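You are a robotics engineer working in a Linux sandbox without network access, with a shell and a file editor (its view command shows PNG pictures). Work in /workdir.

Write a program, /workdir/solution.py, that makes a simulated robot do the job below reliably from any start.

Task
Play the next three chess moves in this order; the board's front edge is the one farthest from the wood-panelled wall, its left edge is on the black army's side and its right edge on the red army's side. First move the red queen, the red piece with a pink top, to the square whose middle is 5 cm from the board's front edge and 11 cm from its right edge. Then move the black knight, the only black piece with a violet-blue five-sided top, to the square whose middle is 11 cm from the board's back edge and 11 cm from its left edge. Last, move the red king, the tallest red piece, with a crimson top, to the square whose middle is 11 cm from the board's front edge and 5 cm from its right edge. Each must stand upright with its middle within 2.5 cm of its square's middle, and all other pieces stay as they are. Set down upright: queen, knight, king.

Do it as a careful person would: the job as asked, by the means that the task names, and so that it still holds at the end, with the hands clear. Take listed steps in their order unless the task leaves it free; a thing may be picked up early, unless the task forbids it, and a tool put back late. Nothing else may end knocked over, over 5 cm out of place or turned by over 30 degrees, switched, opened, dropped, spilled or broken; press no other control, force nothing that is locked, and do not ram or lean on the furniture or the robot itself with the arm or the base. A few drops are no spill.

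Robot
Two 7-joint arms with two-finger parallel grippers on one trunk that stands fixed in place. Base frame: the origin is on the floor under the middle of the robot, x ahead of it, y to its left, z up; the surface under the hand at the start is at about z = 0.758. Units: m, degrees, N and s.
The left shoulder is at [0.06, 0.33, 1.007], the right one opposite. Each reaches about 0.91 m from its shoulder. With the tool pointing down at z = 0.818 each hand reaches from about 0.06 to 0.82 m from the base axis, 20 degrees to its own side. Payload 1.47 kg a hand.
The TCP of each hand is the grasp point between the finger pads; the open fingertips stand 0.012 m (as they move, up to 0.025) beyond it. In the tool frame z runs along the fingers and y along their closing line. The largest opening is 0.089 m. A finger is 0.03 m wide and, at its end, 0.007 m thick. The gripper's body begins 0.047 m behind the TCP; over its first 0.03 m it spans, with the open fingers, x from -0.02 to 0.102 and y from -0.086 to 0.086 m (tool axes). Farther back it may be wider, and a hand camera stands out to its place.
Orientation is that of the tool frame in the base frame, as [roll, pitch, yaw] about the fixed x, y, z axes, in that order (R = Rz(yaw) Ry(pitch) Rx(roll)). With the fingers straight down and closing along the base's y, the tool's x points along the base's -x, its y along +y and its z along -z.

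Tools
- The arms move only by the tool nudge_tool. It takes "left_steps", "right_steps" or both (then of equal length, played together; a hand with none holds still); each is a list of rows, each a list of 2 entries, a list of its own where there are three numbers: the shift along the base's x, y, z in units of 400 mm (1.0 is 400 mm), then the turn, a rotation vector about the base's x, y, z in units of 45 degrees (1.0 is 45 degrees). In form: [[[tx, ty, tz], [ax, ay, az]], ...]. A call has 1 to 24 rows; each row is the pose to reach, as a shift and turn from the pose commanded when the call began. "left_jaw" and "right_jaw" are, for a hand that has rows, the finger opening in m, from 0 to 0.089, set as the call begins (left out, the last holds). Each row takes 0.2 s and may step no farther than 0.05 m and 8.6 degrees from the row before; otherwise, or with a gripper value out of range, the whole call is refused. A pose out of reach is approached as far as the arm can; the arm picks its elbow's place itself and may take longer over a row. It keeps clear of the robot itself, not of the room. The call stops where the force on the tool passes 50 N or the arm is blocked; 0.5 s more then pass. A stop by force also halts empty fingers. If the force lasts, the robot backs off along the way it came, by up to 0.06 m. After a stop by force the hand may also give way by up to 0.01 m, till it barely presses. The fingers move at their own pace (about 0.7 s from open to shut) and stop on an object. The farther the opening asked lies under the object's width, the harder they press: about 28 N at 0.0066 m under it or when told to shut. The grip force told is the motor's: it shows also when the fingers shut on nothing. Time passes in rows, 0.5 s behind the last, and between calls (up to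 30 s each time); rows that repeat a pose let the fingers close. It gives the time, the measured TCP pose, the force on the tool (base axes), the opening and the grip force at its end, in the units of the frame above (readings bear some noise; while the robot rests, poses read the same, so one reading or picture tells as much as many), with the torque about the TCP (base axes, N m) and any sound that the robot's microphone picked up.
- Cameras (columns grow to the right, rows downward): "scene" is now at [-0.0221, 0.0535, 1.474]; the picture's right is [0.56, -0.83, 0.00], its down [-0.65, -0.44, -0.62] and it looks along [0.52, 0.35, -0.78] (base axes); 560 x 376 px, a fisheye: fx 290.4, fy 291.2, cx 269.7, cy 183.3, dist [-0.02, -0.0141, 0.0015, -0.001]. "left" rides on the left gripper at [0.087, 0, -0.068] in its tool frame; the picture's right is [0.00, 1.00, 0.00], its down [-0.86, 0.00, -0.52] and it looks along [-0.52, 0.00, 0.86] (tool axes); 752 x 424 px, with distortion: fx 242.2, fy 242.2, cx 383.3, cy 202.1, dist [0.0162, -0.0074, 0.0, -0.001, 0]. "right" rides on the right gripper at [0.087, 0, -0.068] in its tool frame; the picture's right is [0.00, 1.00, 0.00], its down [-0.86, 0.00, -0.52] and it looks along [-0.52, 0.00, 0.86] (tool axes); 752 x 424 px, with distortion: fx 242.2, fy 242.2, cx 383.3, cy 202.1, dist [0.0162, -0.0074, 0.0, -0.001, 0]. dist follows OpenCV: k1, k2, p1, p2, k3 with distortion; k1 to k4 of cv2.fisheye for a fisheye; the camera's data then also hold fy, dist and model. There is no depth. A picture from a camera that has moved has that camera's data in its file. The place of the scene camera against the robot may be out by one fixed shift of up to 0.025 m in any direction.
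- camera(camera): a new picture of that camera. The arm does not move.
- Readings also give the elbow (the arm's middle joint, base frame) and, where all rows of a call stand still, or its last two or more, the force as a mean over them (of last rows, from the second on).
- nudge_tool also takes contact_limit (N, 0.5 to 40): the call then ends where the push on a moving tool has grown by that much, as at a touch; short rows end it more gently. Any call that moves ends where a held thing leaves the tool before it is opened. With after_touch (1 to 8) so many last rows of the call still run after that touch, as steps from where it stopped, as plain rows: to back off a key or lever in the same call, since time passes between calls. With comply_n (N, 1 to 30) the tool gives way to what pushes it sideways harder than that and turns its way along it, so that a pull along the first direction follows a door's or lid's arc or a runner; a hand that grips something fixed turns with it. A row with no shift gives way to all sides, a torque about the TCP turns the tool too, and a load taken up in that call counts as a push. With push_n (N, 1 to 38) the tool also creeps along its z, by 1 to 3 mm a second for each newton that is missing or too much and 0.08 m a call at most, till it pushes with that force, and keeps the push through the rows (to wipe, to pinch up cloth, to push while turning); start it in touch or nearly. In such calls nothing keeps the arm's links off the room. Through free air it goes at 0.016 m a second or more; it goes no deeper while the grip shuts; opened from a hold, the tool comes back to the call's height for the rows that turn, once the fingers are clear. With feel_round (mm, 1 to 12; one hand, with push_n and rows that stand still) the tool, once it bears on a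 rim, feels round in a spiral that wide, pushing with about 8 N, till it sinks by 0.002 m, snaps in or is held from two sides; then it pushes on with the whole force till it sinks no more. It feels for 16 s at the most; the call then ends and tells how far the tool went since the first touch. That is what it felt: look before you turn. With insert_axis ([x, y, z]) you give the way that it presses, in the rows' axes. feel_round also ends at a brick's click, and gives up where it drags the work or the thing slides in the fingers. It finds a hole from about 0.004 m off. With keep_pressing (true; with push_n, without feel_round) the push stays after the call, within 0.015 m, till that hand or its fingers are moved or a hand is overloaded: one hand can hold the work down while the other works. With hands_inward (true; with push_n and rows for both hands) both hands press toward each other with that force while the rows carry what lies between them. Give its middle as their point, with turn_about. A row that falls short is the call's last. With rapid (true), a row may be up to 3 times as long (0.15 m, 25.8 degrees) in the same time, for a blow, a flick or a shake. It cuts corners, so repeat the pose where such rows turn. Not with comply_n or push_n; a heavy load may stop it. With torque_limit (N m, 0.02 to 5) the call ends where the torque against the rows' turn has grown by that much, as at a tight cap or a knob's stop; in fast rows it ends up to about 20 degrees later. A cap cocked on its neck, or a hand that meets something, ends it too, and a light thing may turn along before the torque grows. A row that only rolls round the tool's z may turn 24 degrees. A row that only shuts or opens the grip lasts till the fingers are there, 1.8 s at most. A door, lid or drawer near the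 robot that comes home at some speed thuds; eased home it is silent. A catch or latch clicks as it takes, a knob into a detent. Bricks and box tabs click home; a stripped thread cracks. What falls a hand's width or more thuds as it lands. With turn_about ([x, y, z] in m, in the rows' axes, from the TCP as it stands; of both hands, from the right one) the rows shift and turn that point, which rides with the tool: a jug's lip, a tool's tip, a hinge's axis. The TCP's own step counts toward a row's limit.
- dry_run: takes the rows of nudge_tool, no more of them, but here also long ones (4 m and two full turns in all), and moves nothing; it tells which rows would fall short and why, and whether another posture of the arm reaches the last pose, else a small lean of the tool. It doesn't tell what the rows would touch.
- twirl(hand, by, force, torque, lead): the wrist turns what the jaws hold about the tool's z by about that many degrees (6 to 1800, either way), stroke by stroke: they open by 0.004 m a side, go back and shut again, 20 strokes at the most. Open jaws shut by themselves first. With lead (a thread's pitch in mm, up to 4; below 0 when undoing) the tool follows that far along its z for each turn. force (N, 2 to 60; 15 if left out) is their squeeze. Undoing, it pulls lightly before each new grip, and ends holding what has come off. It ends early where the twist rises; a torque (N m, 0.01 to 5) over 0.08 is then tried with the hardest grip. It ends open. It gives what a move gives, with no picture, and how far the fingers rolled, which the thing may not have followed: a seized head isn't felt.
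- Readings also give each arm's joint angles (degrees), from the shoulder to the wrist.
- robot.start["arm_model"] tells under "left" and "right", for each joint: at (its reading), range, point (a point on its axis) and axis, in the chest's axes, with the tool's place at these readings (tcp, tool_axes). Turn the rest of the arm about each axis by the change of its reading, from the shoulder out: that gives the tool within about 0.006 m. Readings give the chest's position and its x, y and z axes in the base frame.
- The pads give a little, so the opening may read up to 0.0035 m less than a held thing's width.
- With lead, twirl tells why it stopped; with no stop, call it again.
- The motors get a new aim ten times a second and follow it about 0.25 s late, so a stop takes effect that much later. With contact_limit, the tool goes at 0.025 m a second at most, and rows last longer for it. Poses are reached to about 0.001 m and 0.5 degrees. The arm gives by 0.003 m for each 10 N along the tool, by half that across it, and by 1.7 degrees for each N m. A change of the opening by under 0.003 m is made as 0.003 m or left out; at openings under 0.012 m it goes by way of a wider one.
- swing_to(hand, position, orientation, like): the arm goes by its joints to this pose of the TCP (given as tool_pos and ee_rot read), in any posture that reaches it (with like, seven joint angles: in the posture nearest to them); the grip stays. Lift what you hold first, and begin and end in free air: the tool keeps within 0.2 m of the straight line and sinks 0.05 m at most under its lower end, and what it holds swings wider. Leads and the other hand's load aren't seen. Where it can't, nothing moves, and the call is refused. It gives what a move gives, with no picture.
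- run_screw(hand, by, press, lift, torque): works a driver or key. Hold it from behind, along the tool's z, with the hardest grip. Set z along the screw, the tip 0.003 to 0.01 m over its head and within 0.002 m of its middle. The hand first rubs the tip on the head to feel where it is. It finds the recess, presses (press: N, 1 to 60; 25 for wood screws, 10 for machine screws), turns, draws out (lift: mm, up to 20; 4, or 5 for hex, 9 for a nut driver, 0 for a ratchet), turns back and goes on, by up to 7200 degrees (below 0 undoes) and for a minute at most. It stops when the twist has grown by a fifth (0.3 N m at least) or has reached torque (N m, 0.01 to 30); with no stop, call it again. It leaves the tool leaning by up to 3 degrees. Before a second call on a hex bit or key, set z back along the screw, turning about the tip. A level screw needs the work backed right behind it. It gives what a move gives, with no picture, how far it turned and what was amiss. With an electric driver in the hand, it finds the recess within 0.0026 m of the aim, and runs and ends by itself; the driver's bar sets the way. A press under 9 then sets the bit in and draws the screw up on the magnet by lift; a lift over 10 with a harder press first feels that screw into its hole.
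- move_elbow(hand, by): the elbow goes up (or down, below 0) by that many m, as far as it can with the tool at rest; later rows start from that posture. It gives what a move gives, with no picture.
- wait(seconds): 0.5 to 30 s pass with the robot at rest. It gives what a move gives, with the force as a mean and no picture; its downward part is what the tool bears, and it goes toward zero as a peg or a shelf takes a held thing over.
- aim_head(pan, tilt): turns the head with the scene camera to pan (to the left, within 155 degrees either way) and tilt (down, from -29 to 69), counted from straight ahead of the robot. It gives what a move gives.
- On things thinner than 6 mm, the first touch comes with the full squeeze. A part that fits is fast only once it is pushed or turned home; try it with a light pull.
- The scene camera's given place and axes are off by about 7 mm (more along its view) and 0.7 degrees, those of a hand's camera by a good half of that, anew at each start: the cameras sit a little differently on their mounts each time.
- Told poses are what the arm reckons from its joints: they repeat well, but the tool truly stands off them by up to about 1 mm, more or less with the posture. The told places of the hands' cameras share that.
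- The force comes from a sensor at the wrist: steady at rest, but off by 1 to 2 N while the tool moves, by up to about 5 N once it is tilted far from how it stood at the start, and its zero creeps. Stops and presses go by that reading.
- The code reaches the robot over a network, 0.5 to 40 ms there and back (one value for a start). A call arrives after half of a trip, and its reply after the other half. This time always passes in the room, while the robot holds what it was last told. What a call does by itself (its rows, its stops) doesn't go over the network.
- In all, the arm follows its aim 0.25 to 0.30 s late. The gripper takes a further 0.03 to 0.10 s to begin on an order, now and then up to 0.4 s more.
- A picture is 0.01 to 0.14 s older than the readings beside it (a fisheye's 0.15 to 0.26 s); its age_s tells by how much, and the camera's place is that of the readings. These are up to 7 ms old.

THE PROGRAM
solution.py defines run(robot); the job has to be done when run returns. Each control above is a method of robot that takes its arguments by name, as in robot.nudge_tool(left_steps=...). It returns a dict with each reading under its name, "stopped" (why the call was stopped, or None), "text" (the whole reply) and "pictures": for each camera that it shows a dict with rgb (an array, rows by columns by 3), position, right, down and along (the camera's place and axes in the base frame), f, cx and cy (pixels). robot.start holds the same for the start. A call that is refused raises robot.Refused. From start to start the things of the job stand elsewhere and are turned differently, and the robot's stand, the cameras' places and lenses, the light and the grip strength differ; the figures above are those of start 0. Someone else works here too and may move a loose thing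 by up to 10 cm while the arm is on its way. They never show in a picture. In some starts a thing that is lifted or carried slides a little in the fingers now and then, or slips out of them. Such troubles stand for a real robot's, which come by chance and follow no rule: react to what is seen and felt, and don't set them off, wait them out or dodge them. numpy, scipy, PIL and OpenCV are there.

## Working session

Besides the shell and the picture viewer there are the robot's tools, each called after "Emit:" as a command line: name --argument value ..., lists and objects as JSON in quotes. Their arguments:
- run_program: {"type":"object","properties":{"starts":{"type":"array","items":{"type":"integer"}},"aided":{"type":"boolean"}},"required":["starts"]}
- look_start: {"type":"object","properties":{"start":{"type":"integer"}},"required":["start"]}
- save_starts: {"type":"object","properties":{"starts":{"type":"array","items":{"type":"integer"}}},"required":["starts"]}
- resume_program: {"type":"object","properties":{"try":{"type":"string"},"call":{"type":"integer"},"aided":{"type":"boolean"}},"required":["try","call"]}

Start 0 reads:
time: 0.0
left_tool_pos: [0.4326, 0.1649, 1.0468]
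left_ee_rot: [180.0, 0.0, 180.0]
left_contact_force: [0.0, 0.0, 0.0]
left_moment: [0.0, 0.0, 0.0]
left_width: 0.0888
left_grip_force: 0.1
left_joint angles: [39.8, -14.4, -14.1, 118.3, -3.6, 75.7, -152.9]
left_elbow: [0.05, 0.3549, 1.3029]
right_tool_pos: [0.6186, -0.2204, 0.9434]
right_ee_rot: [-180.0, 0.0, 180.0]
right_contact_force: [0.0, 0.0, 0.0]
right_moment: [0.0, 0.0, 0.0]
right_width: 0.0888
right_grip_force: 0.2
right_joint angles: [-27.6, 27.5, 47.7, 94.0, -21.5, 68.2, -154.9]
right_elbow: [0.226, -0.3728, 1.2509]
chest position: [-0.0002, 0.0, 1.0069]
chest axes: [[1.0, -0.0002, 0.0], [0.0002, 1.0, 0.0], [0.0, 0.0, 1.0]]
head pan, tilt: [33.8, 51.6]
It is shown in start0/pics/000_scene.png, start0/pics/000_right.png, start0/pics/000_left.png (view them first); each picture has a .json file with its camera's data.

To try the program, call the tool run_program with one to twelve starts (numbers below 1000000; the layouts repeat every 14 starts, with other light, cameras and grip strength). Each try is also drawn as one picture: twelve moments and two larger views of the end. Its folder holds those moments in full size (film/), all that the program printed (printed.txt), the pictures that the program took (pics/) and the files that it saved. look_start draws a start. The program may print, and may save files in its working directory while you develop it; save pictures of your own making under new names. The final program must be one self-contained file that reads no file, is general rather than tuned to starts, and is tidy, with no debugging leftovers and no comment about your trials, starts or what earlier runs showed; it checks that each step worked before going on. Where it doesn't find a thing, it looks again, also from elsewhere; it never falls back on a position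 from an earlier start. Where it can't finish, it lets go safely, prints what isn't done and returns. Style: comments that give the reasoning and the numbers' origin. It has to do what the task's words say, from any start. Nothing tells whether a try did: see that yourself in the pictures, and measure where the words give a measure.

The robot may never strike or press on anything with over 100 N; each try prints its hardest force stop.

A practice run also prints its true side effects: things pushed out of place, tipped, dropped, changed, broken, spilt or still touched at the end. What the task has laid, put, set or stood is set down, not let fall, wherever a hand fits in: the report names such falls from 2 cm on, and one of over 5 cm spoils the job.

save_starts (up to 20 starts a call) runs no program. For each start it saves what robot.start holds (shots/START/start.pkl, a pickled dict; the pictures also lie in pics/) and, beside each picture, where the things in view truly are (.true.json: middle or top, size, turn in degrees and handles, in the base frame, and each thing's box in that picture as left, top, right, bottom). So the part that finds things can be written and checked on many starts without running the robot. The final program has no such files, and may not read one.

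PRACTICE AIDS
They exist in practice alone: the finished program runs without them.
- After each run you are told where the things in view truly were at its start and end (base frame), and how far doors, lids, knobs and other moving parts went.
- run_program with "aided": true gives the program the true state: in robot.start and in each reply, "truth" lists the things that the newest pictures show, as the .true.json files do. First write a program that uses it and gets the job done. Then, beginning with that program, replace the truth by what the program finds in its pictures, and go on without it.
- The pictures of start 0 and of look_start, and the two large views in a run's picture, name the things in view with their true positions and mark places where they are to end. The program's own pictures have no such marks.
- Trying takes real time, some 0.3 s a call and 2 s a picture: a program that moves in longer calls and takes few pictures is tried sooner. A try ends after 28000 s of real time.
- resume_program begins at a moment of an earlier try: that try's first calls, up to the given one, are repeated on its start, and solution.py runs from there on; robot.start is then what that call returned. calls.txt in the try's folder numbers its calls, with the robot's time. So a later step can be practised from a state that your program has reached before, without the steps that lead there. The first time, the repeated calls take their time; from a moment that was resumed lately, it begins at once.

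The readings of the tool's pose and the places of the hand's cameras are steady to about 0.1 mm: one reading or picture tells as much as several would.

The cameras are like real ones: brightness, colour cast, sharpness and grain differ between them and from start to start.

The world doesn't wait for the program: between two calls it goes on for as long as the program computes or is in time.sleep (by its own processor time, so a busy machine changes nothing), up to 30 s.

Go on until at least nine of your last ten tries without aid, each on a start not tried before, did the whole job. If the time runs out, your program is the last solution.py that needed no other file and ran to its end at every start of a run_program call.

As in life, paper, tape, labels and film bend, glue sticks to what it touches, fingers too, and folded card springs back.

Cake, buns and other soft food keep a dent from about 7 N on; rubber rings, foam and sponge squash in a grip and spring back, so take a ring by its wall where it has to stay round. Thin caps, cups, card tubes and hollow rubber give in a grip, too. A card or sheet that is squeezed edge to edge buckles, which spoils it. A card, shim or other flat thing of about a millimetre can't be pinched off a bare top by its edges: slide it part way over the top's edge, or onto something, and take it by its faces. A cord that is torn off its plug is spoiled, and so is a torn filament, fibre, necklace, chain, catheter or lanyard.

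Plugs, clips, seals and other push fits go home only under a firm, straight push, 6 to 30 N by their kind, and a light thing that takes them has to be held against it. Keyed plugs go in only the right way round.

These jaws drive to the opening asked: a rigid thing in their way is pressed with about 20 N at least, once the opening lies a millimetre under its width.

```bash
cd /workdir; ls -laR . | head -60; cat start0/pics/*.json; nproc; python3 -c "import cv2, scipy, numpy; print(cv2.__version__, scipy.__version__, numpy.__version__)"; python3 --version
```

```text
.:
total 16
drwxr-xr-x  4 agent agent 4096 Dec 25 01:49 .
drwxr-xr-x 22 root  root  4096 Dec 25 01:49 ..
drwxr-xr-x  2 agent agent 4096 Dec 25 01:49 pics
drwxr-xr-x  3 agent agent 4096 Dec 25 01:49 start0

./pics:
total 8
drwxr-xr-x 2 agent agent 4096 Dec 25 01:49 .
drwxr-xr-x 4 agent agent 4096 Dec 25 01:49 ..

./start0:
total 12
drwxr-xr-x 3 agent agent 4096 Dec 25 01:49 .
drwxr-xr-x 4 agent agent 4096 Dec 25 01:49 ..
drwxr-xr-x 2 agent agent 4096 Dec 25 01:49 pics

./start0/pics:
total 1252
drwxr-xr-x 2 agent agent   4096 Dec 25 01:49 .
drwxr-xr-x 3 agent agent   4096 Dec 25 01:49 ..
-rw-r--r-- 1 agent agent    269 Jan  1  1970 000_left.json
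-rw-r--r-- 1 agent agent 473395 Jan  1  1970 000_left.png
-rw-r--r-- 1 agent agent    270 Jan  1  1970 000_right.json
-rw-r--r-- 1 agent agent 462109 Jan  1  1970 000_right.png
-rw-r--r-- 1 agent agent    273 Jan  1  1970 000_scene.json
-rw-r--r-- 1 agent agent 319803 Jan  1  1970 000_scene.png
{"position": [0.3464, 0.165, 1.1134], "right": [-0.0017, 1.0, 0.0011], "down": [0.8556, 0.0009, 0.5175], "along": [0.5175, 0.0018, -0.8556], "f": 242.2, "cx": 383.3, "cy": 202.1, "fy": 242.2, "dist": [0.0162, -0.0074, 0.0, -0.001, 0], "model": "radial", "age_s": 0.116}{"position": [0.5328, -0.2204, 1.0106], "right": [-0.0016, 1.0, 0.0008], "down": [0.8556, 0.001, 0.5177], "along": [0.5177, 0.0016, -0.8556], "f": 242.2, "cx": 383.3, "cy": 202.1, "fy": 242.2, "dist": [0.0162, -0.0074, 0.0, -0.001, 0], "model": "radial", "age_s": 0.118}{"position": [-0.0221, 0.0535, 1.474], "right": [0.5559, -0.8312, 0.0], "down": [-0.6512, -0.4355, -0.6215], "along": [0.5166, 0.3455, -0.7834], "f": 290.4, "cx": 269.7, "cy": 183.3, "fy": 291.2, "dist": [-0.02, -0.0141, 0.0015, -0.001], "model": "fisheye", "age_s": 0.206}2
4.12.0 1.16.1 2.3.5
Python 3.13.15
```

View /workdir/start0/pics/000_scene.png

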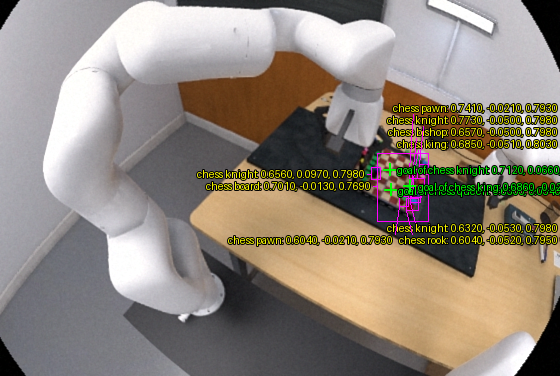

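View /workdir/start0/pics/000_right.png

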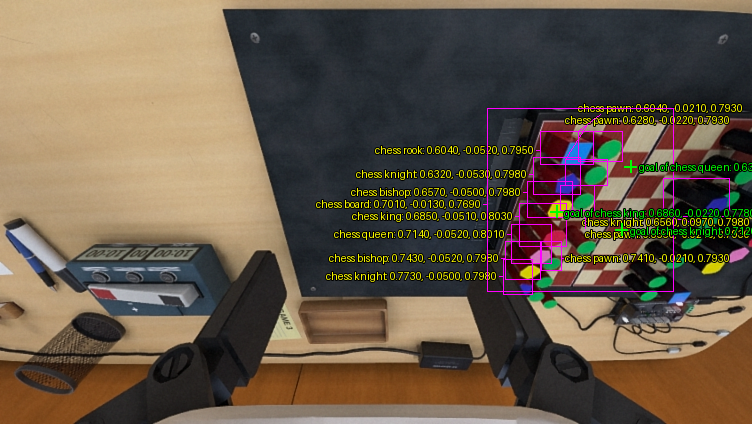

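View /workdir/start0/pics/000_left.png

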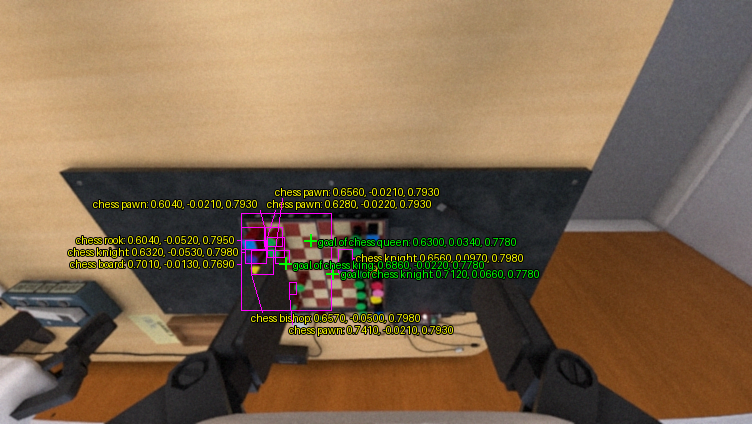

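Emit:
save_starts --starts '[0,1,2,3,4,5,6,7,8,9,10,11,12,13]'

```text
shots/0: start.pkl, pics/000_scene.true.json, pics/000_right.true.json, pics/000_left.true.json
shots/1: start.pkl, pics/000_scene.true.json, pics/000_right.true.json, pics/000_left.true.json
shots/2: start.pkl, pics/000_scene.true.json, pics/000_right.true.json, pics/000_left.true.json
shots/3: start.pkl, pics/000_scene.true.json, pics/000_right.true.json, pics/000_left.true.json
shots/4: start.pkl, pics/000_scene.true.json, pics/000_right.true.json, pics/000_left.true.json
shots/5: start.pkl, pics/000_scene.true.json, pics/000_right.true.json, pics/000_left.true.json
shots/6: start.pkl, pics/000_scene.true.json, pics/000_right.true.json, pics/000_left.true.json
shots/7: start.pkl, pics/000_scene.true.json, pics/000_right.true.json, pics/000_left.true.json
shots/8: start.pkl, pics/000_scene.true.json, pics/000_right.true.json, pics/000_left.true.json
shots/9: start.pkl, pics/000_scene.true.json, pics/000_right.true.json, pics/000_left.true.json
shots/10: start.pkl, pics/000_scene.true.json, pics/000_right.true.json, pics/000_left.true.json
shots/11: start.pkl, pics/000_scene.true.json, pics/000_right.true.json, pics/000_left.true.json
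shots/12: start.pkl, pics/000_scene.true.json, pics/000_right.true.json, pics/000_left.true.json
shots/13: start.pkl, pics/000_scene.true.json, pics/000_right.true.json, pics/000_left.true.json
```

```bash
cd /workdir; ls -R shots/0; for c in scene right left; do echo $c; cat shots/0/pics/000_$c.true.json; echo; done; python3 -c "
import pickle
d=pickle.load(open('shots/0/start.pkl','rb'))
for k,v in d.items():
    if k=='pictures':
        for c,p in v.items(): print(c,{a:(b.shape if hasattr(b,'shape') and a=='rgb' else b) for a,b in p.items()})
    else: print(k,':',v)
"
```

```text
shots/0:
pics
start.pkl

shots/0/pics:
000_left.json
000_left.png
000_left.true.json
000_right.json
000_right.png
000_right.true.json
000_scene.json
000_scene.png
000_scene.true.json
scene
{"time_s": 0.0, "things": [{"name": "chess queen", "centre": [0.714, -0.052, 0.801], "size": [0.021, 0.018, 0.046], "yaw": -31.0, "tilt": 0, "foot_top_z": [0.778, 0.824]}, {"name": "chess square g5", "top": [0.63, 0.034, 0.778], "size": [0.008, 0.008], "yaw": -90.0}, {"name": "chess knight", "centre": [0.656, 0.097, 0.798], "size": [0.021, 0.02, 0.04], "yaw": -78.0, "tilt": 0, "foot_top_z": [0.778, 0.818], "box": [371, 167, 380, 179]}, {"name": "chess square d4", "top": [0.712, 0.066, 0.778], "size": [0.008, 0.008], "yaw": -90.0}, {"name": "chess king", "centre": [0.685, -0.051, 0.803], "size": [0.019, 0.019, 0.051], "yaw": -48.0, "tilt": 0, "foot_top_z": [0.778, 0.829], "box": [413, 178, 424, 191]}, {"name": "chess square e7", "top": [0.686, -0.022, 0.778], "size": [0.008, 0.008], "yaw": -90.0}, {"name": "chess knight", "centre": [0.632, -0.053, 0.798], "size": [0.021, 0.02, 0.04], "yaw": -60.0, "tilt": 0, "foot_top_z": [0.778, 0.819], "box": [410, 192, 420, 202]}, {"name": "chess rook", "centre": [0.604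, -0.052, 0.795], "size": [0.019, 0.019, 0.035], "yaw": -91.0, "tilt": 0, "foot_top_z": [0.778, 0.813], "box": [406, 198, 418, 210]}, {"name": "chess bishop", "centre": [0.657, -0.05, 0.798], "size": [0.018, 0.018, 0.04], "yaw": -4.0, "tilt": 0, "foot_top_z": [0.778, 0.818], "box": [411, 186, 421, 197]}, {"name": "chess pawn", "centre": [0.628, -0.022, 0.793], "size": [0.018, 0.018, 0.03], "yaw": -140.0, "tilt": 0, "foot_top_z": [0.778, 0.807]}, {"name": "chess pawn", "centre": [0.604, -0.021, 0.793], "size": [0.018, 0.018, 0.03], "yaw": -98.0, "tilt": 0, "foot_top_z": [0.778, 0.807], "box": [399, 196, 408, 206]}, {"name": "chess pawn", "centre": [0.656, -0.021, 0.793], "size": [0.018, 0.018, 0.03], "yaw": -35.0, "tilt": 0, "foot_top_z": [0.778, 0.807]}, {"name": "chess bishop", "centre": [0.743, -0.052, 0.798], "size": [0.018, 0.018, 0.04], "yaw": -32.0, "tilt": 0, "foot_top_z": [0.778, 0.818]}, {"name": "chess knight", "centre": [0.773, -0.05, 0.798], "size": [0.021, 0.02, 0.04], "yaw": -32.0, "tilt": 0, "foot_top_z": [0.778, 0.819], "box": [419, 164, 428, 174]}, {"name": "chess pawn", "centre": [0.741, -0.021, 0.793], "size": [0.018, 0.018, 0.03], "yaw": -20.0, "tilt": 0, "foot_top_z": [0.778, 0.807], "box": [409, 169, 417, 178]}, {"name": "chess board", "centre": [0.701, -0.013, 0.769], "size": [0.124, 0.247, 0.021], "yaw": -90.0, "tilt": 0, "foot_top_z": [0.758, 0.779], "box": [377, 153, 428, 221]}]}
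right
{"time_s": 0.0, "things": [{"name": "chess queen", "centre": [0.714, -0.052, 0.801], "size": [0.021, 0.018, 0.046], "yaw": -31.0, "tilt": 0, "foot_top_z": [0.778, 0.824], "box": [511, 224, 551, 263]}, {"name": "chess square g5", "top": [0.63, 0.034, 0.778], "size": [0.008, 0.008], "yaw": -90.0}, {"name": "chess knight", "centre": [0.656, 0.097, 0.798], "size": [0.021, 0.02, 0.04], "yaw": -78.0, "tilt": 0, "foot_top_z": [0.778, 0.818], "box": [663, 178, 729, 216]}, {"name": "chess square d4", "top": [0.712, 0.066, 0.778], "size": [0.008, 0.008], "yaw": -90.0}, {"name": "chess king", "centre": [0.685, -0.051, 0.803], "size": [0.019, 0.019, 0.051], "yaw": -48.0, "tilt": 0, "foot_top_z": [0.778, 0.829], "box": [519, 203, 566, 246]}, {"name": "chess square e7", "top": [0.686, -0.022, 0.778], "size": [0.008, 0.008], "yaw": -90.0}, {"name": "chess knight", "centre": [0.632, -0.053, 0.798], "size": [0.021, 0.02, 0.04], "yaw": -60.0, "tilt": 0, "foot_top_z": [0.778, 0.819], "box": [533, 157, 580, 194]}, {"name": "chess rook", "centre": [0.604, -0.052, 0.795], "size": [0.019, 0.019, 0.035], "yaw": -91.0, "tilt": 0, "foot_top_z": [0.778, 0.813], "box": [540, 131, 593, 164]}, {"name": "chess bishop", "centre": [0.657, -0.05, 0.798], "size": [0.018, 0.018, 0.04], "yaw": -4.0, "tilt": 0, "foot_top_z": [0.778, 0.818], "box": [527, 181, 572, 217]}, {"name": "chess pawn", "centre": [0.628, -0.022, 0.793], "size": [0.018, 0.018, 0.03], "yaw": -140.0, "tilt": 0, "foot_top_z": [0.778, 0.807], "box": [565, 159, 607, 185]}, {"name": "chess pawn", "centre": [0.604, -0.021, 0.793], "size": [0.018, 0.018, 0.03], "yaw": -98.0, "tilt": 0, "foot_top_z": [0.778, 0.807], "box": [578, 131, 622, 161]}, {"name": "chess pawn", "centre": [0.656, -0.021, 0.793], "size": [0.018, 0.018, 0.03], "yaw": -35.0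, "tilt": 0, "foot_top_z": [0.778, 0.807], "box": [560, 185, 594, 210]}, {"name": "chess bishop", "centre": [0.743, -0.052, 0.798], "size": [0.018, 0.018, 0.04], "yaw": -32.0, "tilt": 0, "foot_top_z": [0.778, 0.818], "box": [505, 241, 540, 279]}, {"name": "chess knight", "centre": [0.773, -0.05, 0.798], "size": [0.021, 0.02, 0.04], "yaw": -32.0, "tilt": 0, "foot_top_z": [0.778, 0.819], "box": [503, 259, 532, 294]}, {"name": "chess pawn", "centre": [0.741, -0.021, 0.793], "size": [0.018, 0.018, 0.03], "yaw": -20.0, "tilt": 0, "foot_top_z": [0.778, 0.807], "box": [541, 241, 561, 270]}, {"name": "chess board", "centre": [0.701, -0.013, 0.769], "size": [0.124, 0.247, 0.021], "yaw": -90.0, "tilt": 0, "foot_top_z": [0.758, 0.779], "box": [487, 108, 673, 291]}]}
left
{"time_s": 0.0, "things": [{"name": "chess queen", "centre": [0.714, -0.052, 0.801], "size": [0.021, 0.018, 0.046], "yaw": -31.0, "tilt": 0, "foot_top_z": [0.778, 0.824]}, {"name": "chess square g5", "top": [0.63, 0.034, 0.778], "size": [0.008, 0.008], "yaw": -90.0}, {"name": "chess knight", "centre": [0.656, 0.097, 0.798], "size": [0.021, 0.02, 0.04], "yaw": -78.0, "tilt": 0, "foot_top_z": [0.778, 0.818], "box": [338, 249, 352, 273]}, {"name": "chess square d4", "top": [0.712, 0.066, 0.778], "size": [0.008, 0.008], "yaw": -90.0}, {"name": "chess king", "centre": [0.685, -0.051, 0.803], "size": [0.019, 0.019, 0.051], "yaw": -48.0, "tilt": 0, "foot_top_z": [0.778, 0.829]}, {"name": "chess square e7", "top": [0.686, -0.022, 0.778], "size": [0.008, 0.008], "yaw": -90.0}, {"name": "chess knight", "centre": [0.632, -0.053, 0.798], "size": [0.021, 0.02, 0.04], "yaw": -60.0, "tilt": 0, "foot_top_z": [0.778, 0.819], "box": [245, 240, 266, 263]}, {"name": "chess rook", "centre": [0.604, -0.052, 0.795], "size": [0.019, 0.019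, 0.035], "yaw": -91.0, "tilt": 0, "foot_top_z": [0.778, 0.813], "box": [241, 227, 265, 249]}, {"name": "chess bishop", "centre": [0.657, -0.05, 0.798], "size": [0.018, 0.018, 0.04], "yaw": -4.0, "tilt": 0, "foot_top_z": [0.778, 0.818], "box": [251, 250, 273, 274]}, {"name": "chess pawn", "centre": [0.628, -0.022, 0.793], "size": [0.018, 0.018, 0.03], "yaw": -140.0, "tilt": 0, "foot_top_z": [0.778, 0.807], "box": [267, 237, 284, 257]}, {"name": "chess pawn", "centre": [0.604, -0.021, 0.793], "size": [0.018, 0.018, 0.03], "yaw": -98.0, "tilt": 0, "foot_top_z": [0.778, 0.807], "box": [264, 227, 282, 246]}, {"name": "chess pawn", "centre": [0.656, -0.021, 0.793], "size": [0.018, 0.018, 0.03], "yaw": -35.0, "tilt": 0, "foot_top_z": [0.778, 0.807], "box": [275, 250, 289, 263]}, {"name": "chess bishop", "centre": [0.743, -0.052, 0.798], "size": [0.018, 0.018, 0.04], "yaw": -32.0, "tilt": 0, "foot_top_z": [0.778, 0.818]}, {"name": "chess knight", "centre": [0.773, -0.05, 0.798], "size": [0.021, 0.02, 0.04], "yaw": -32.0, "tilt": 0, "foot_top_z": [0.778, 0.819]}, {"name": "chess pawn", "centre": [0.741, -0.021, 0.793], "size": [0.018, 0.018, 0.03], "yaw": -20.0, "tilt": 0, "foot_top_z": [0.778, 0.807], "box": [289, 282, 296, 294]}, {"name": "chess board", "centre": [0.701, -0.013, 0.769], "size": [0.124, 0.247, 0.021], "yaw": -90.0, "tilt": 0, "foot_top_z": [0.758, 0.779], "box": [241, 213, 331, 310]}]}
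stopped : None
text : time: 0.0
left_tool_pos: [0.4326, 0.1649, 1.0468]
left_ee_rot: [180.0, 0.0, 180.0]
left_contact_force: [0.0, 0.0, 0.0]
left_moment: [0.0, 0.0, 0.0]
left_width: 0.0888
left_grip_force: 0.1
left_joint angles: [39.8, -14.4, -14.1, 118.3, -3.6, 75.7, -152.9]
left_elbow: [0.05, 0.3549, 1.3029]
right_tool_pos: [0.6186, -0.2204, 0.9434]
right_ee_rot: [-180.0, 0.0, 180.0]
right_contact_force: [0.0, 0.0, 0.0]
right_moment: [0.0, 0.0, 0.0]
right_width: 0.0888
right_grip_force: 0.2
right_joint angles: [-27.6, 27.5, 47.7, 94.0, -21.5, 68.2, -154.9]
right_elbow: [0.226, -0.3728, 1.2509]
chest position: [-0.0002, 0.0, 1.0069]
chest axes: [[1.0, -0.0002, 0.0], [0.0002, 1.0, 0.0], [0.0, 0.0, 1.0]]
head pan, tilt: [33.8, 51.6]
time : 0.0
left_tool_pos : [0.4326, 0.1649, 1.0468]
left_ee_rot : [180.0, 0.0, 180.0]
left_contact_force : [0.0, 0.0, 0.0]
left_moment : [0.0, 0.0, 0.0]
left_width : 0.0888
left_grip_force : 0.1
left_joint angles : [39.8, -14.4, -14.1, 118.3, -3.6, 75.7, -152.9]
left_elbow : [0.05, 0.3549, 1.3029]
right_tool_pos : [0.6186, -0.2204, 0.9434]
right_ee_rot : [-180.0, 0.0, 180.0]
right_contact_force : [0.0, 0.0, 0.0]
right_moment : [0.0, 0.0, 0.0]
right_width : 0.0888
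right_grip_force : 0.2
right_joint angles : [-27.6, 27.5, 47.7, 94.0, -21.5, 68.2, -154.9]
right_elbow : [0.226, -0.3728, 1.2509]
chest position : [-0.0002, 0.0, 1.0069]
chest axes : [[1.0, -0.0002, 0.0], [0.0002, 1.0, 0.0], [0.0, 0.0, 1.0]]
head pan, tilt : [33.8, 51.6]
scene {'position': array([-0.0221,  0.0535,  1.474 ]), 'right': array([ 0.5559, -0.8312,  0.    ]), 'down': array([-0.6512, -0.4355, -0.6215]), 'along': array([ 0.5166,  0.3455, -0.7834]), 'f': 290.4, 'cx': 269.7, 'cy': 183.3, 'fy': 291.2, 'dist': array([-0.02  , -0.0141,  0.0015, -0.001 ]), 'model': 'fisheye', 'age_s': 0.206, 'rgb': (376, 560, 3)}
right {'position': array([ 0.5328, -0.2204,  1.0106]), 'right': array([-1.6e-03,  1.0e+00,  8.0e-04]), 'down': array([0.8556, 0.001 , 0.5177]), 'along': array([ 0.5177,  0.0016, -0.8556]), 'f': 242.2, 'cx': 383.3, 'cy': 202.1, 'fy': 242.2, 'dist': array([ 0.0162, -0.0074,  0.    , -0.001 ,  0.    ]), 'model': 'radial', 'age_s': 0.118, 'rgb': (424, 752, 3)}
left {'position': array([0.3464, 0.165 , 1.1134]), 'right': array([-0.0017,  1.    ,  0.0011]), 'down': array([0.8556, 0.0009, 0.5175]), 'along': array([ 0.5175,  0.0018, -0.8556]), 'f': 242.2, 'cx': 383.3, 'cy': 202.1, 'fy': 242.2, 'dist': array([ 0.0162, -0.0074,  0.    , -0.001 ,  0.    ]), 'model': 'radial', 'age_s': 0.116, 'rgb': (424, 752, 3)}
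arm_model : {'left': {'at': [39.79, -14.36, -14.06, 118.35, -3.58, 75.66, -152.94], 'range': [[-175.0, 175.0], [-116.0, 118.0], [-175.0, 175.0], [-3.0, 181.0], [-175.0, 175.0], [-95.0, 178.0], [-175.0, 175.0]], 'point': [[0.06, 0.33, 0.0], [0.06, 0.33, 0.0], [0.0041, 0.3765, 0.2838], [0.0502, 0.3547, 0.2965], [0.365, 0.1995, 0.2864], [0.365, 0.1995, 0.2864], [0.4327, 0.165, 0.1894]], 'axis': [[0.0, 0.0, -1.0], [0.6399, 0.7685, 0.0], [0.1906, -0.1588, -0.9687], [0.4399, 0.896, -0.0603], [-0.8629, 0.4403, 0.2482], [0.4546, 0.8907, 0.0001], [0.0004, -0.0004, 1.0]], 'slides': [False, False, False, False, False, False, False], 'tcp': [0.4326, 0.165, 0.0396], 'tool_axes': [[-1.0, -0.0003, 0.0004], [-0.0003, 1.0, 0.0004], [-0.0004, 0.0004, -1.0]]}, 'right': {'at': [-27.58, 27.49, 47.69, 94.0, -21.55, 68.18, -154.94], 'range': [[-175.0, 175.0], [-116.0, 118.0], [-175.0, 175.0], [-3.0, 181.0], [-175.0, 175.0], [-95.0, 178.0], [-175.0, 175.0]], 'point': [[0.06, -0.33, 0.0], [0.06, -0.33, 0.0], [0.1799, -0.3926, 0.2599], [0.2256, -0.3727, 0.2436], [0.55, -0.2525, 0.1832], [0.55, -0.2525, 0.1832], [0.6188, -0.2203, 0.0862]], 'axis': [[0.0, 0.0, 1.0], [0.4629, 0.8864, 0.0], [0.4091, -0.2137, 0.8871], [-0.2699, 0.9003, 0.3414], [0.841, 0.3931, -0.3718], [-0.4233, 0.906, 0.0005], [-0.0003, 0.0004, -1.0]], 'slides': [False, False, False, False, False, False, False], 'tcp': [0.6188, -0.2203, -0.0636], 'tool_axes': [[-1.0, 0.0003, 0.0003], [0.0003, 1.0, 0.0004], [-0.0003, 0.0004, -1.0]]}}
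```

```bash
cd /workdir; python3 -c "
import json,pickle
import numpy as np
for s in range(14):
    d=pickle.load(open(f'shots/{s}/start.pkl','rb'))
    t=json.load(open(f'shots/{s}/pics/000_right.true.json'))['things']
    print('---',s,d['left_tool_pos'],d['left_ee_rot'],d['right_tool_pos'],d['right_ee_rot'],d['head pan, tilt'],d['chest position'], d['pictures']['left']['f'], d['pictures']['left']['rgb'].shape)
    for x in t[:6]+[x for x in t if 'board' in x['name']]:
        print('  ',x['name'],x.get('centre',x.get('top')),x['size'],x['yaw'])
    print('  n',len(t))
"
python3 -c "
from PIL import Image
for c in ['left','right','scene']:
    ims=[Image.open(f'shots/{s}/pics/000_{c}.png') for s in range(14)]
    W,H=ims[0].size
    M=Image.new('RGB',(W*3,H*5))
    for i,im in enumerate(ims): M.paste(im,((i%3)*W,(i//3)*H))
    M.save(f'/tmp/m_{c}.png')
"
```

```text
--- 0 [0.4326, 0.1649, 1.0468] [180.0, 0.0, 180.0] [0.6186, -0.2204, 0.9434] [-180.0, 0.0, 180.0] [33.8, 51.6] [-0.0002, 0.0, 1.0069] 242.2 (424, 752, 3)
   chess queen [0.714, -0.052, 0.801] [0.021, 0.018, 0.046] -31.0
   chess square g5 [0.63, 0.034, 0.778] [0.008, 0.008] -90.0
   chess knight [0.656, 0.097, 0.798] [0.021, 0.02, 0.04] -78.0
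   chess square d4 [0.712, 0.066, 0.778] [0.008, 0.008] -90.0
   chess king [0.685, -0.051, 0.803] [0.019, 0.019, 0.051] -48.0
   chess square e7 [0.686, -0.022, 0.778] [0.008, 0.008] -90.0
   chess board [0.701, -0.013, 0.769] [0.124, 0.247, 0.021] -90.0
  n 16
--- 1 [0.4447, 0.1299, 0.979] [-179.9, 0.1, -179.9] [0.5869, -0.2734, 0.9813] [180.0, 0.0, 180.0] [19.0, 68.8] [0.0001, -0.0002, 1.007] 242.2 (424, 752, 3)
   chess queen [0.714, -0.152, 0.801] [0.021, 0.018, 0.046] -31.0
   chess square g5 [0.63, -0.066, 0.778] [0.008, 0.008] -90.0
   chess knight [0.656, -0.003, 0.798] [0.021, 0.02, 0.04] -78.0
   chess square d4 [0.712, -0.034, 0.778] [0.008, 0.008] -90.0
   chess king [0.685, -0.151, 0.803] [0.019, 0.019, 0.051] -48.0
   chess square e7 [0.686, -0.122, 0.778] [0.008, 0.008] -90.0
  n 16
--- 2 [0.4429, 0.1353, 0.983] [180.0, 0.1, -180.0] [0.4626, -0.2318, 1.041] [180.0, 0.1, -180.0] [3.8, 52.9] [-0.0002, -0.0001, 1.0071] 242.2 (424, 752, 3)
   chess queen [0.714, -0.102, 0.801] [0.021, 0.018, 0.046] -31.0
   chess square g5 [0.63, -0.016, 0.778] [0.008, 0.008] -90.0
   chess knight [0.656, 0.047, 0.798] [0.021, 0.02, 0.04] -78.0
   chess square d4 [0.712, 0.016, 0.778] [0.008, 0.008] -90.0
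   chess king [0.685, -0.101, 0.803] [0.019, 0.019, 0.051] -48.0
   chess square e7 [0.686, -0.072, 0.778] [0.008, 0.008] -90.0
  n 16
--- 3 [0.4923, 0.1593, 0.9412] [-180.0, 0.0, 180.0] [0.4106, -0.2119, 1.0219] [180.0, 0.0, -179.9] [-29.7, 51.3] [-0.0001, -0.0001, 1.0071] 242.2 (424, 752, 3)
   chess queen [0.714, -0.052, 0.801] [0.021, 0.018, 0.046] -31.0
   chess square g5 [0.63, 0.034, 0.778] [0.008, 0.008] -90.0
   chess knight [0.656, 0.097, 0.798] [0.021, 0.02, 0.04] -78.0
   chess square d4 [0.712, 0.066, 0.778] [0.008, 0.008] -90.0
   chess king [0.685, -0.051, 0.803] [0.019, 0.019, 0.051] -48.0
   chess square e7 [0.686, -0.022, 0.778] [0.008, 0.008] -90.0
  n 16
--- 4 [0.447, 0.1183, 1.0024] [179.9, -0.1, 179.9] [0.3996, -0.2338, 1.0483] [179.9, 0.2, 179.9] [-1.8, 40.2] [-0.0, 0.0001, 1.0071] 242.2 (424, 752, 3)
   chess queen [0.714, -0.152, 0.801] [0.021, 0.018, 0.046] -31.0
   chess square g5 [0.63, -0.066, 0.778] [0.008, 0.008] -90.0
   chess knight [0.656, -0.003, 0.798] [0.021, 0.02, 0.04] -78.0
   chess square d4 [0.712, -0.034, 0.778] [0.008, 0.008] -90.0
   chess king [0.685, -0.151, 0.803] [0.019, 0.019, 0.051] -48.0
   chess square e7 [0.686, -0.122, 0.778] [0.008, 0.008] -90.0
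  n 16
--- 5 [0.4467, 0.1201, 1.0319] [-179.9, 0.0, 180.0] [0.4072, -0.2205, 1.039] [-180.0, 0.0, 179.9] [10.0, 25.6] [0.0001, -0.0001, 1.0069] 242.2 (424, 752, 3)
   chess queen [0.714, -0.102, 0.801] [0.021, 0.018, 0.046] -31.0
   chess square g5 [0.63, -0.016, 0.778] [0.008, 0.008] -90.0
   chess knight [0.656, 0.047, 0.798] [0.021, 0.02, 0.04] -78.0
   chess square d4 [0.712, 0.016, 0.778] [0.008, 0.008] -90.0
   chess king [0.685, -0.101, 0.803] [0.019, 0.019, 0.051] -48.0
   chess square e7 [0.686, -0.072, 0.778] [0.008, 0.008] -90.0
  n 16
--- 6 [0.4722, 0.2028, 0.9838] [180.0, 0.0, 179.8] [0.4156, -0.2031, 1.0485] [-180.0, 0.0, -179.9] [11.9, 61.5] [0.0001, 0.0, 1.0073] 242.2 (424, 752, 3)
   chess queen [0.714, -0.052, 0.801] [0.021, 0.018, 0.046] -31.0
   chess square g5 [0.63, 0.034, 0.778] [0.008, 0.008] -90.0
   chess knight [0.656, 0.097, 0.798] [0.021, 0.02, 0.04] -78.0
   chess square d4 [0.712, 0.066, 0.778] [0.008, 0.008] -90.0
   chess king [0.685, -0.051, 0.803] [0.019, 0.019, 0.051] -48.0
   chess square e7 [0.686, -0.022, 0.778] [0.008, 0.008] -90.0
  n 16
--- 7 [0.5377, 0.178, 0.9744] [180.0, 0.1, 179.9] [0.478, -0.2382, 1.0138] [180.0, 0.0, -180.0] [-7.1, 52.8] [-0.0, 0.0001, 1.0069] 242.2 (424, 752, 3)
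   chess queen [0.714, -0.152, 0.801] [0.021, 0.018, 0.046] -31.0
   chess square g5 [0.63, -0.066, 0.778] [0.008, 0.008] -90.0
   chess knight [0.656, -0.003, 0.798] [0.021, 0.02, 0.04] -78.0
   chess square d4 [0.712, -0.034, 0.778] [0.008, 0.008] -90.0
   chess king [0.685, -0.151, 0.803] [0.019, 0.019, 0.051] -48.0
   chess square e7 [0.686, -0.122, 0.778] [0.008, 0.008] -90.0
  n 16
--- 8 [0.4366, 0.1545, 1.0385] [-179.9, 0.1, 180.0] [0.5517, -0.242, 0.9539] [180.0, 0.1, -180.0] [-31.3, 41.5] [-0.0002, -0.0001, 1.007] 242.2 (424, 752, 3)
   chess queen [0.714, -0.102, 0.801] [0.021, 0.018, 0.046] -31.0
   chess square g5 [0.63, -0.016, 0.778] [0.008, 0.008] -90.0
   chess knight [0.656, 0.047, 0.798] [0.021, 0.02, 0.04] -78.0
   chess square d4 [0.712, 0.016, 0.778] [0.008, 0.008] -90.0
   chess king [0.685, -0.101, 0.803] [0.019, 0.019, 0.051] -48.0
   chess square e7 [0.686, -0.072, 0.778] [0.008, 0.008] -90.0
   chess board [0.701, -0.063, 0.769] [0.124, 0.247, 0.021] -90.0
  n 16
--- 9 [0.4293, 0.1725, 1.0257] [-180.0, 0.0, 180.0] [0.5936, -0.1927, 0.965] [180.0, -0.1, -180.0] [20.5, 65.8] [-0.0001, 0.0001, 1.0069] 242.2 (424, 752, 3)
   chess queen [0.714, -0.052, 0.801] [0.021, 0.018, 0.046] -31.0
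   chess square g5 [0.63, 0.034, 0.778] [0.008, 0.008] -90.0
   chess knight [0.656, 0.097, 0.798] [0.021, 0.02, 0.04] -78.0
   chess square d4 [0.712, 0.066, 0.778] [0.008, 0.008] -90.0
   chess king [0.685, -0.051, 0.803] [0.019, 0.019, 0.051] -48.0
   chess square e7 [0.686, -0.022, 0.778] [0.008, 0.008] -90.0
   chess board [0.701, -0.013, 0.769] [0.124, 0.247, 0.021] -90.0
  n 16
--- 10 [0.5699, 0.1414, 0.9557] [-180.0, 0.1, 180.0] [0.5734, -0.323, 0.9506] [180.0, 0.1, -179.9] [-31.9, 21.8] [0.0, 0.0001, 1.007] 242.2 (424, 752, 3)
   chess queen [0.714, -0.152, 0.801] [0.021, 0.018, 0.046] -31.0
   chess square g5 [0.63, -0.066, 0.778] [0.008, 0.008] -90.0
   chess knight [0.656, -0.003, 0.798] [0.021, 0.02, 0.04] -78.0
   chess square d4 [0.712, -0.034, 0.778] [0.008, 0.008] -90.0
   chess king [0.685, -0.151, 0.803] [0.019, 0.019, 0.051] -48.0
   chess square e7 [0.686, -0.122, 0.778] [0.008, 0.008] -90.0
  n 16
--- 11 [0.4196, 0.1958, 1.0481] [180.0, 0.0, 180.0] [0.4793, -0.2356, 0.9467] [-180.0, 0.0, -180.0] [7.2, 24.5] [0.0, 0.0001, 1.0068] 242.2 (424, 752, 3)
   chess queen [0.714, -0.102, 0.801] [0.021, 0.018, 0.046] -31.0
   chess square g5 [0.63, -0.016, 0.778] [0.008, 0.008] -90.0
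   chess knight [0.656, 0.047, 0.798] [0.021, 0.02, 0.04] -78.0
   chess square d4 [0.712, 0.016, 0.778] [0.008, 0.008] -90.0
   chess king [0.685, -0.101, 0.803] [0.019, 0.019, 0.051] -48.0
   chess square e7 [0.686, -0.072, 0.778] [0.008, 0.008] -90.0
   chess board [0.701, -0.063, 0.769] [0.124, 0.247, 0.021] -90.0
  n 16
--- 12 [0.4826, 0.1173, 0.9723] [-180.0, 0.0, -180.0] [0.4556, -0.285, 0.9697] [-180.0, 0.1, 180.0] [-3.7, 52.2] [-0.0001, 0.0001, 1.0071] 242.2 (424, 752, 3)
   chess square g5 [0.63, -0.016, 0.778] [0.008, 0.008] -90.0
   chess knight [0.656, 0.047, 0.798] [0.021, 0.02, 0.04] -78.0
   chess square d4 [0.712, 0.016, 0.778] [0.008, 0.008] -90.0
   chess king [0.685, -0.101, 0.803] [0.019, 0.019, 0.051] -48.0
   chess square e7 [0.686, -0.072, 0.778] [0.008, 0.008] -90.0
   chess rook [0.596, 0.098, 0.795] [0.019, 0.019, 0.035] -90.0
  n 16
--- 13 [0.5886, 0.163, 0.9569] [180.0, 0.1, -180.0] [0.5206, -0.2812, 0.9671] [-180.0, 0.0, 179.9] [21.3, 33.9] [-0.0001, 0.0001, 1.0069] 242.2 (424, 752, 3)
   chess queen [0.714, -0.102, 0.801] [0.021, 0.018, 0.046] -31.0
   chess square g5 [0.63, -0.016, 0.778] [0.008, 0.008] -90.0
   chess knight [0.656, 0.047, 0.798] [0.021, 0.02, 0.04] -78.0
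   chess square d4 [0.712, 0.016, 0.778] [0.008, 0.008] -90.0
   chess king [0.685, -0.101, 0.803] [0.019, 0.019, 0.051] -48.0
   chess square e7 [0.686, -0.072, 0.778] [0.008, 0.008] -90.0
  n 16
```

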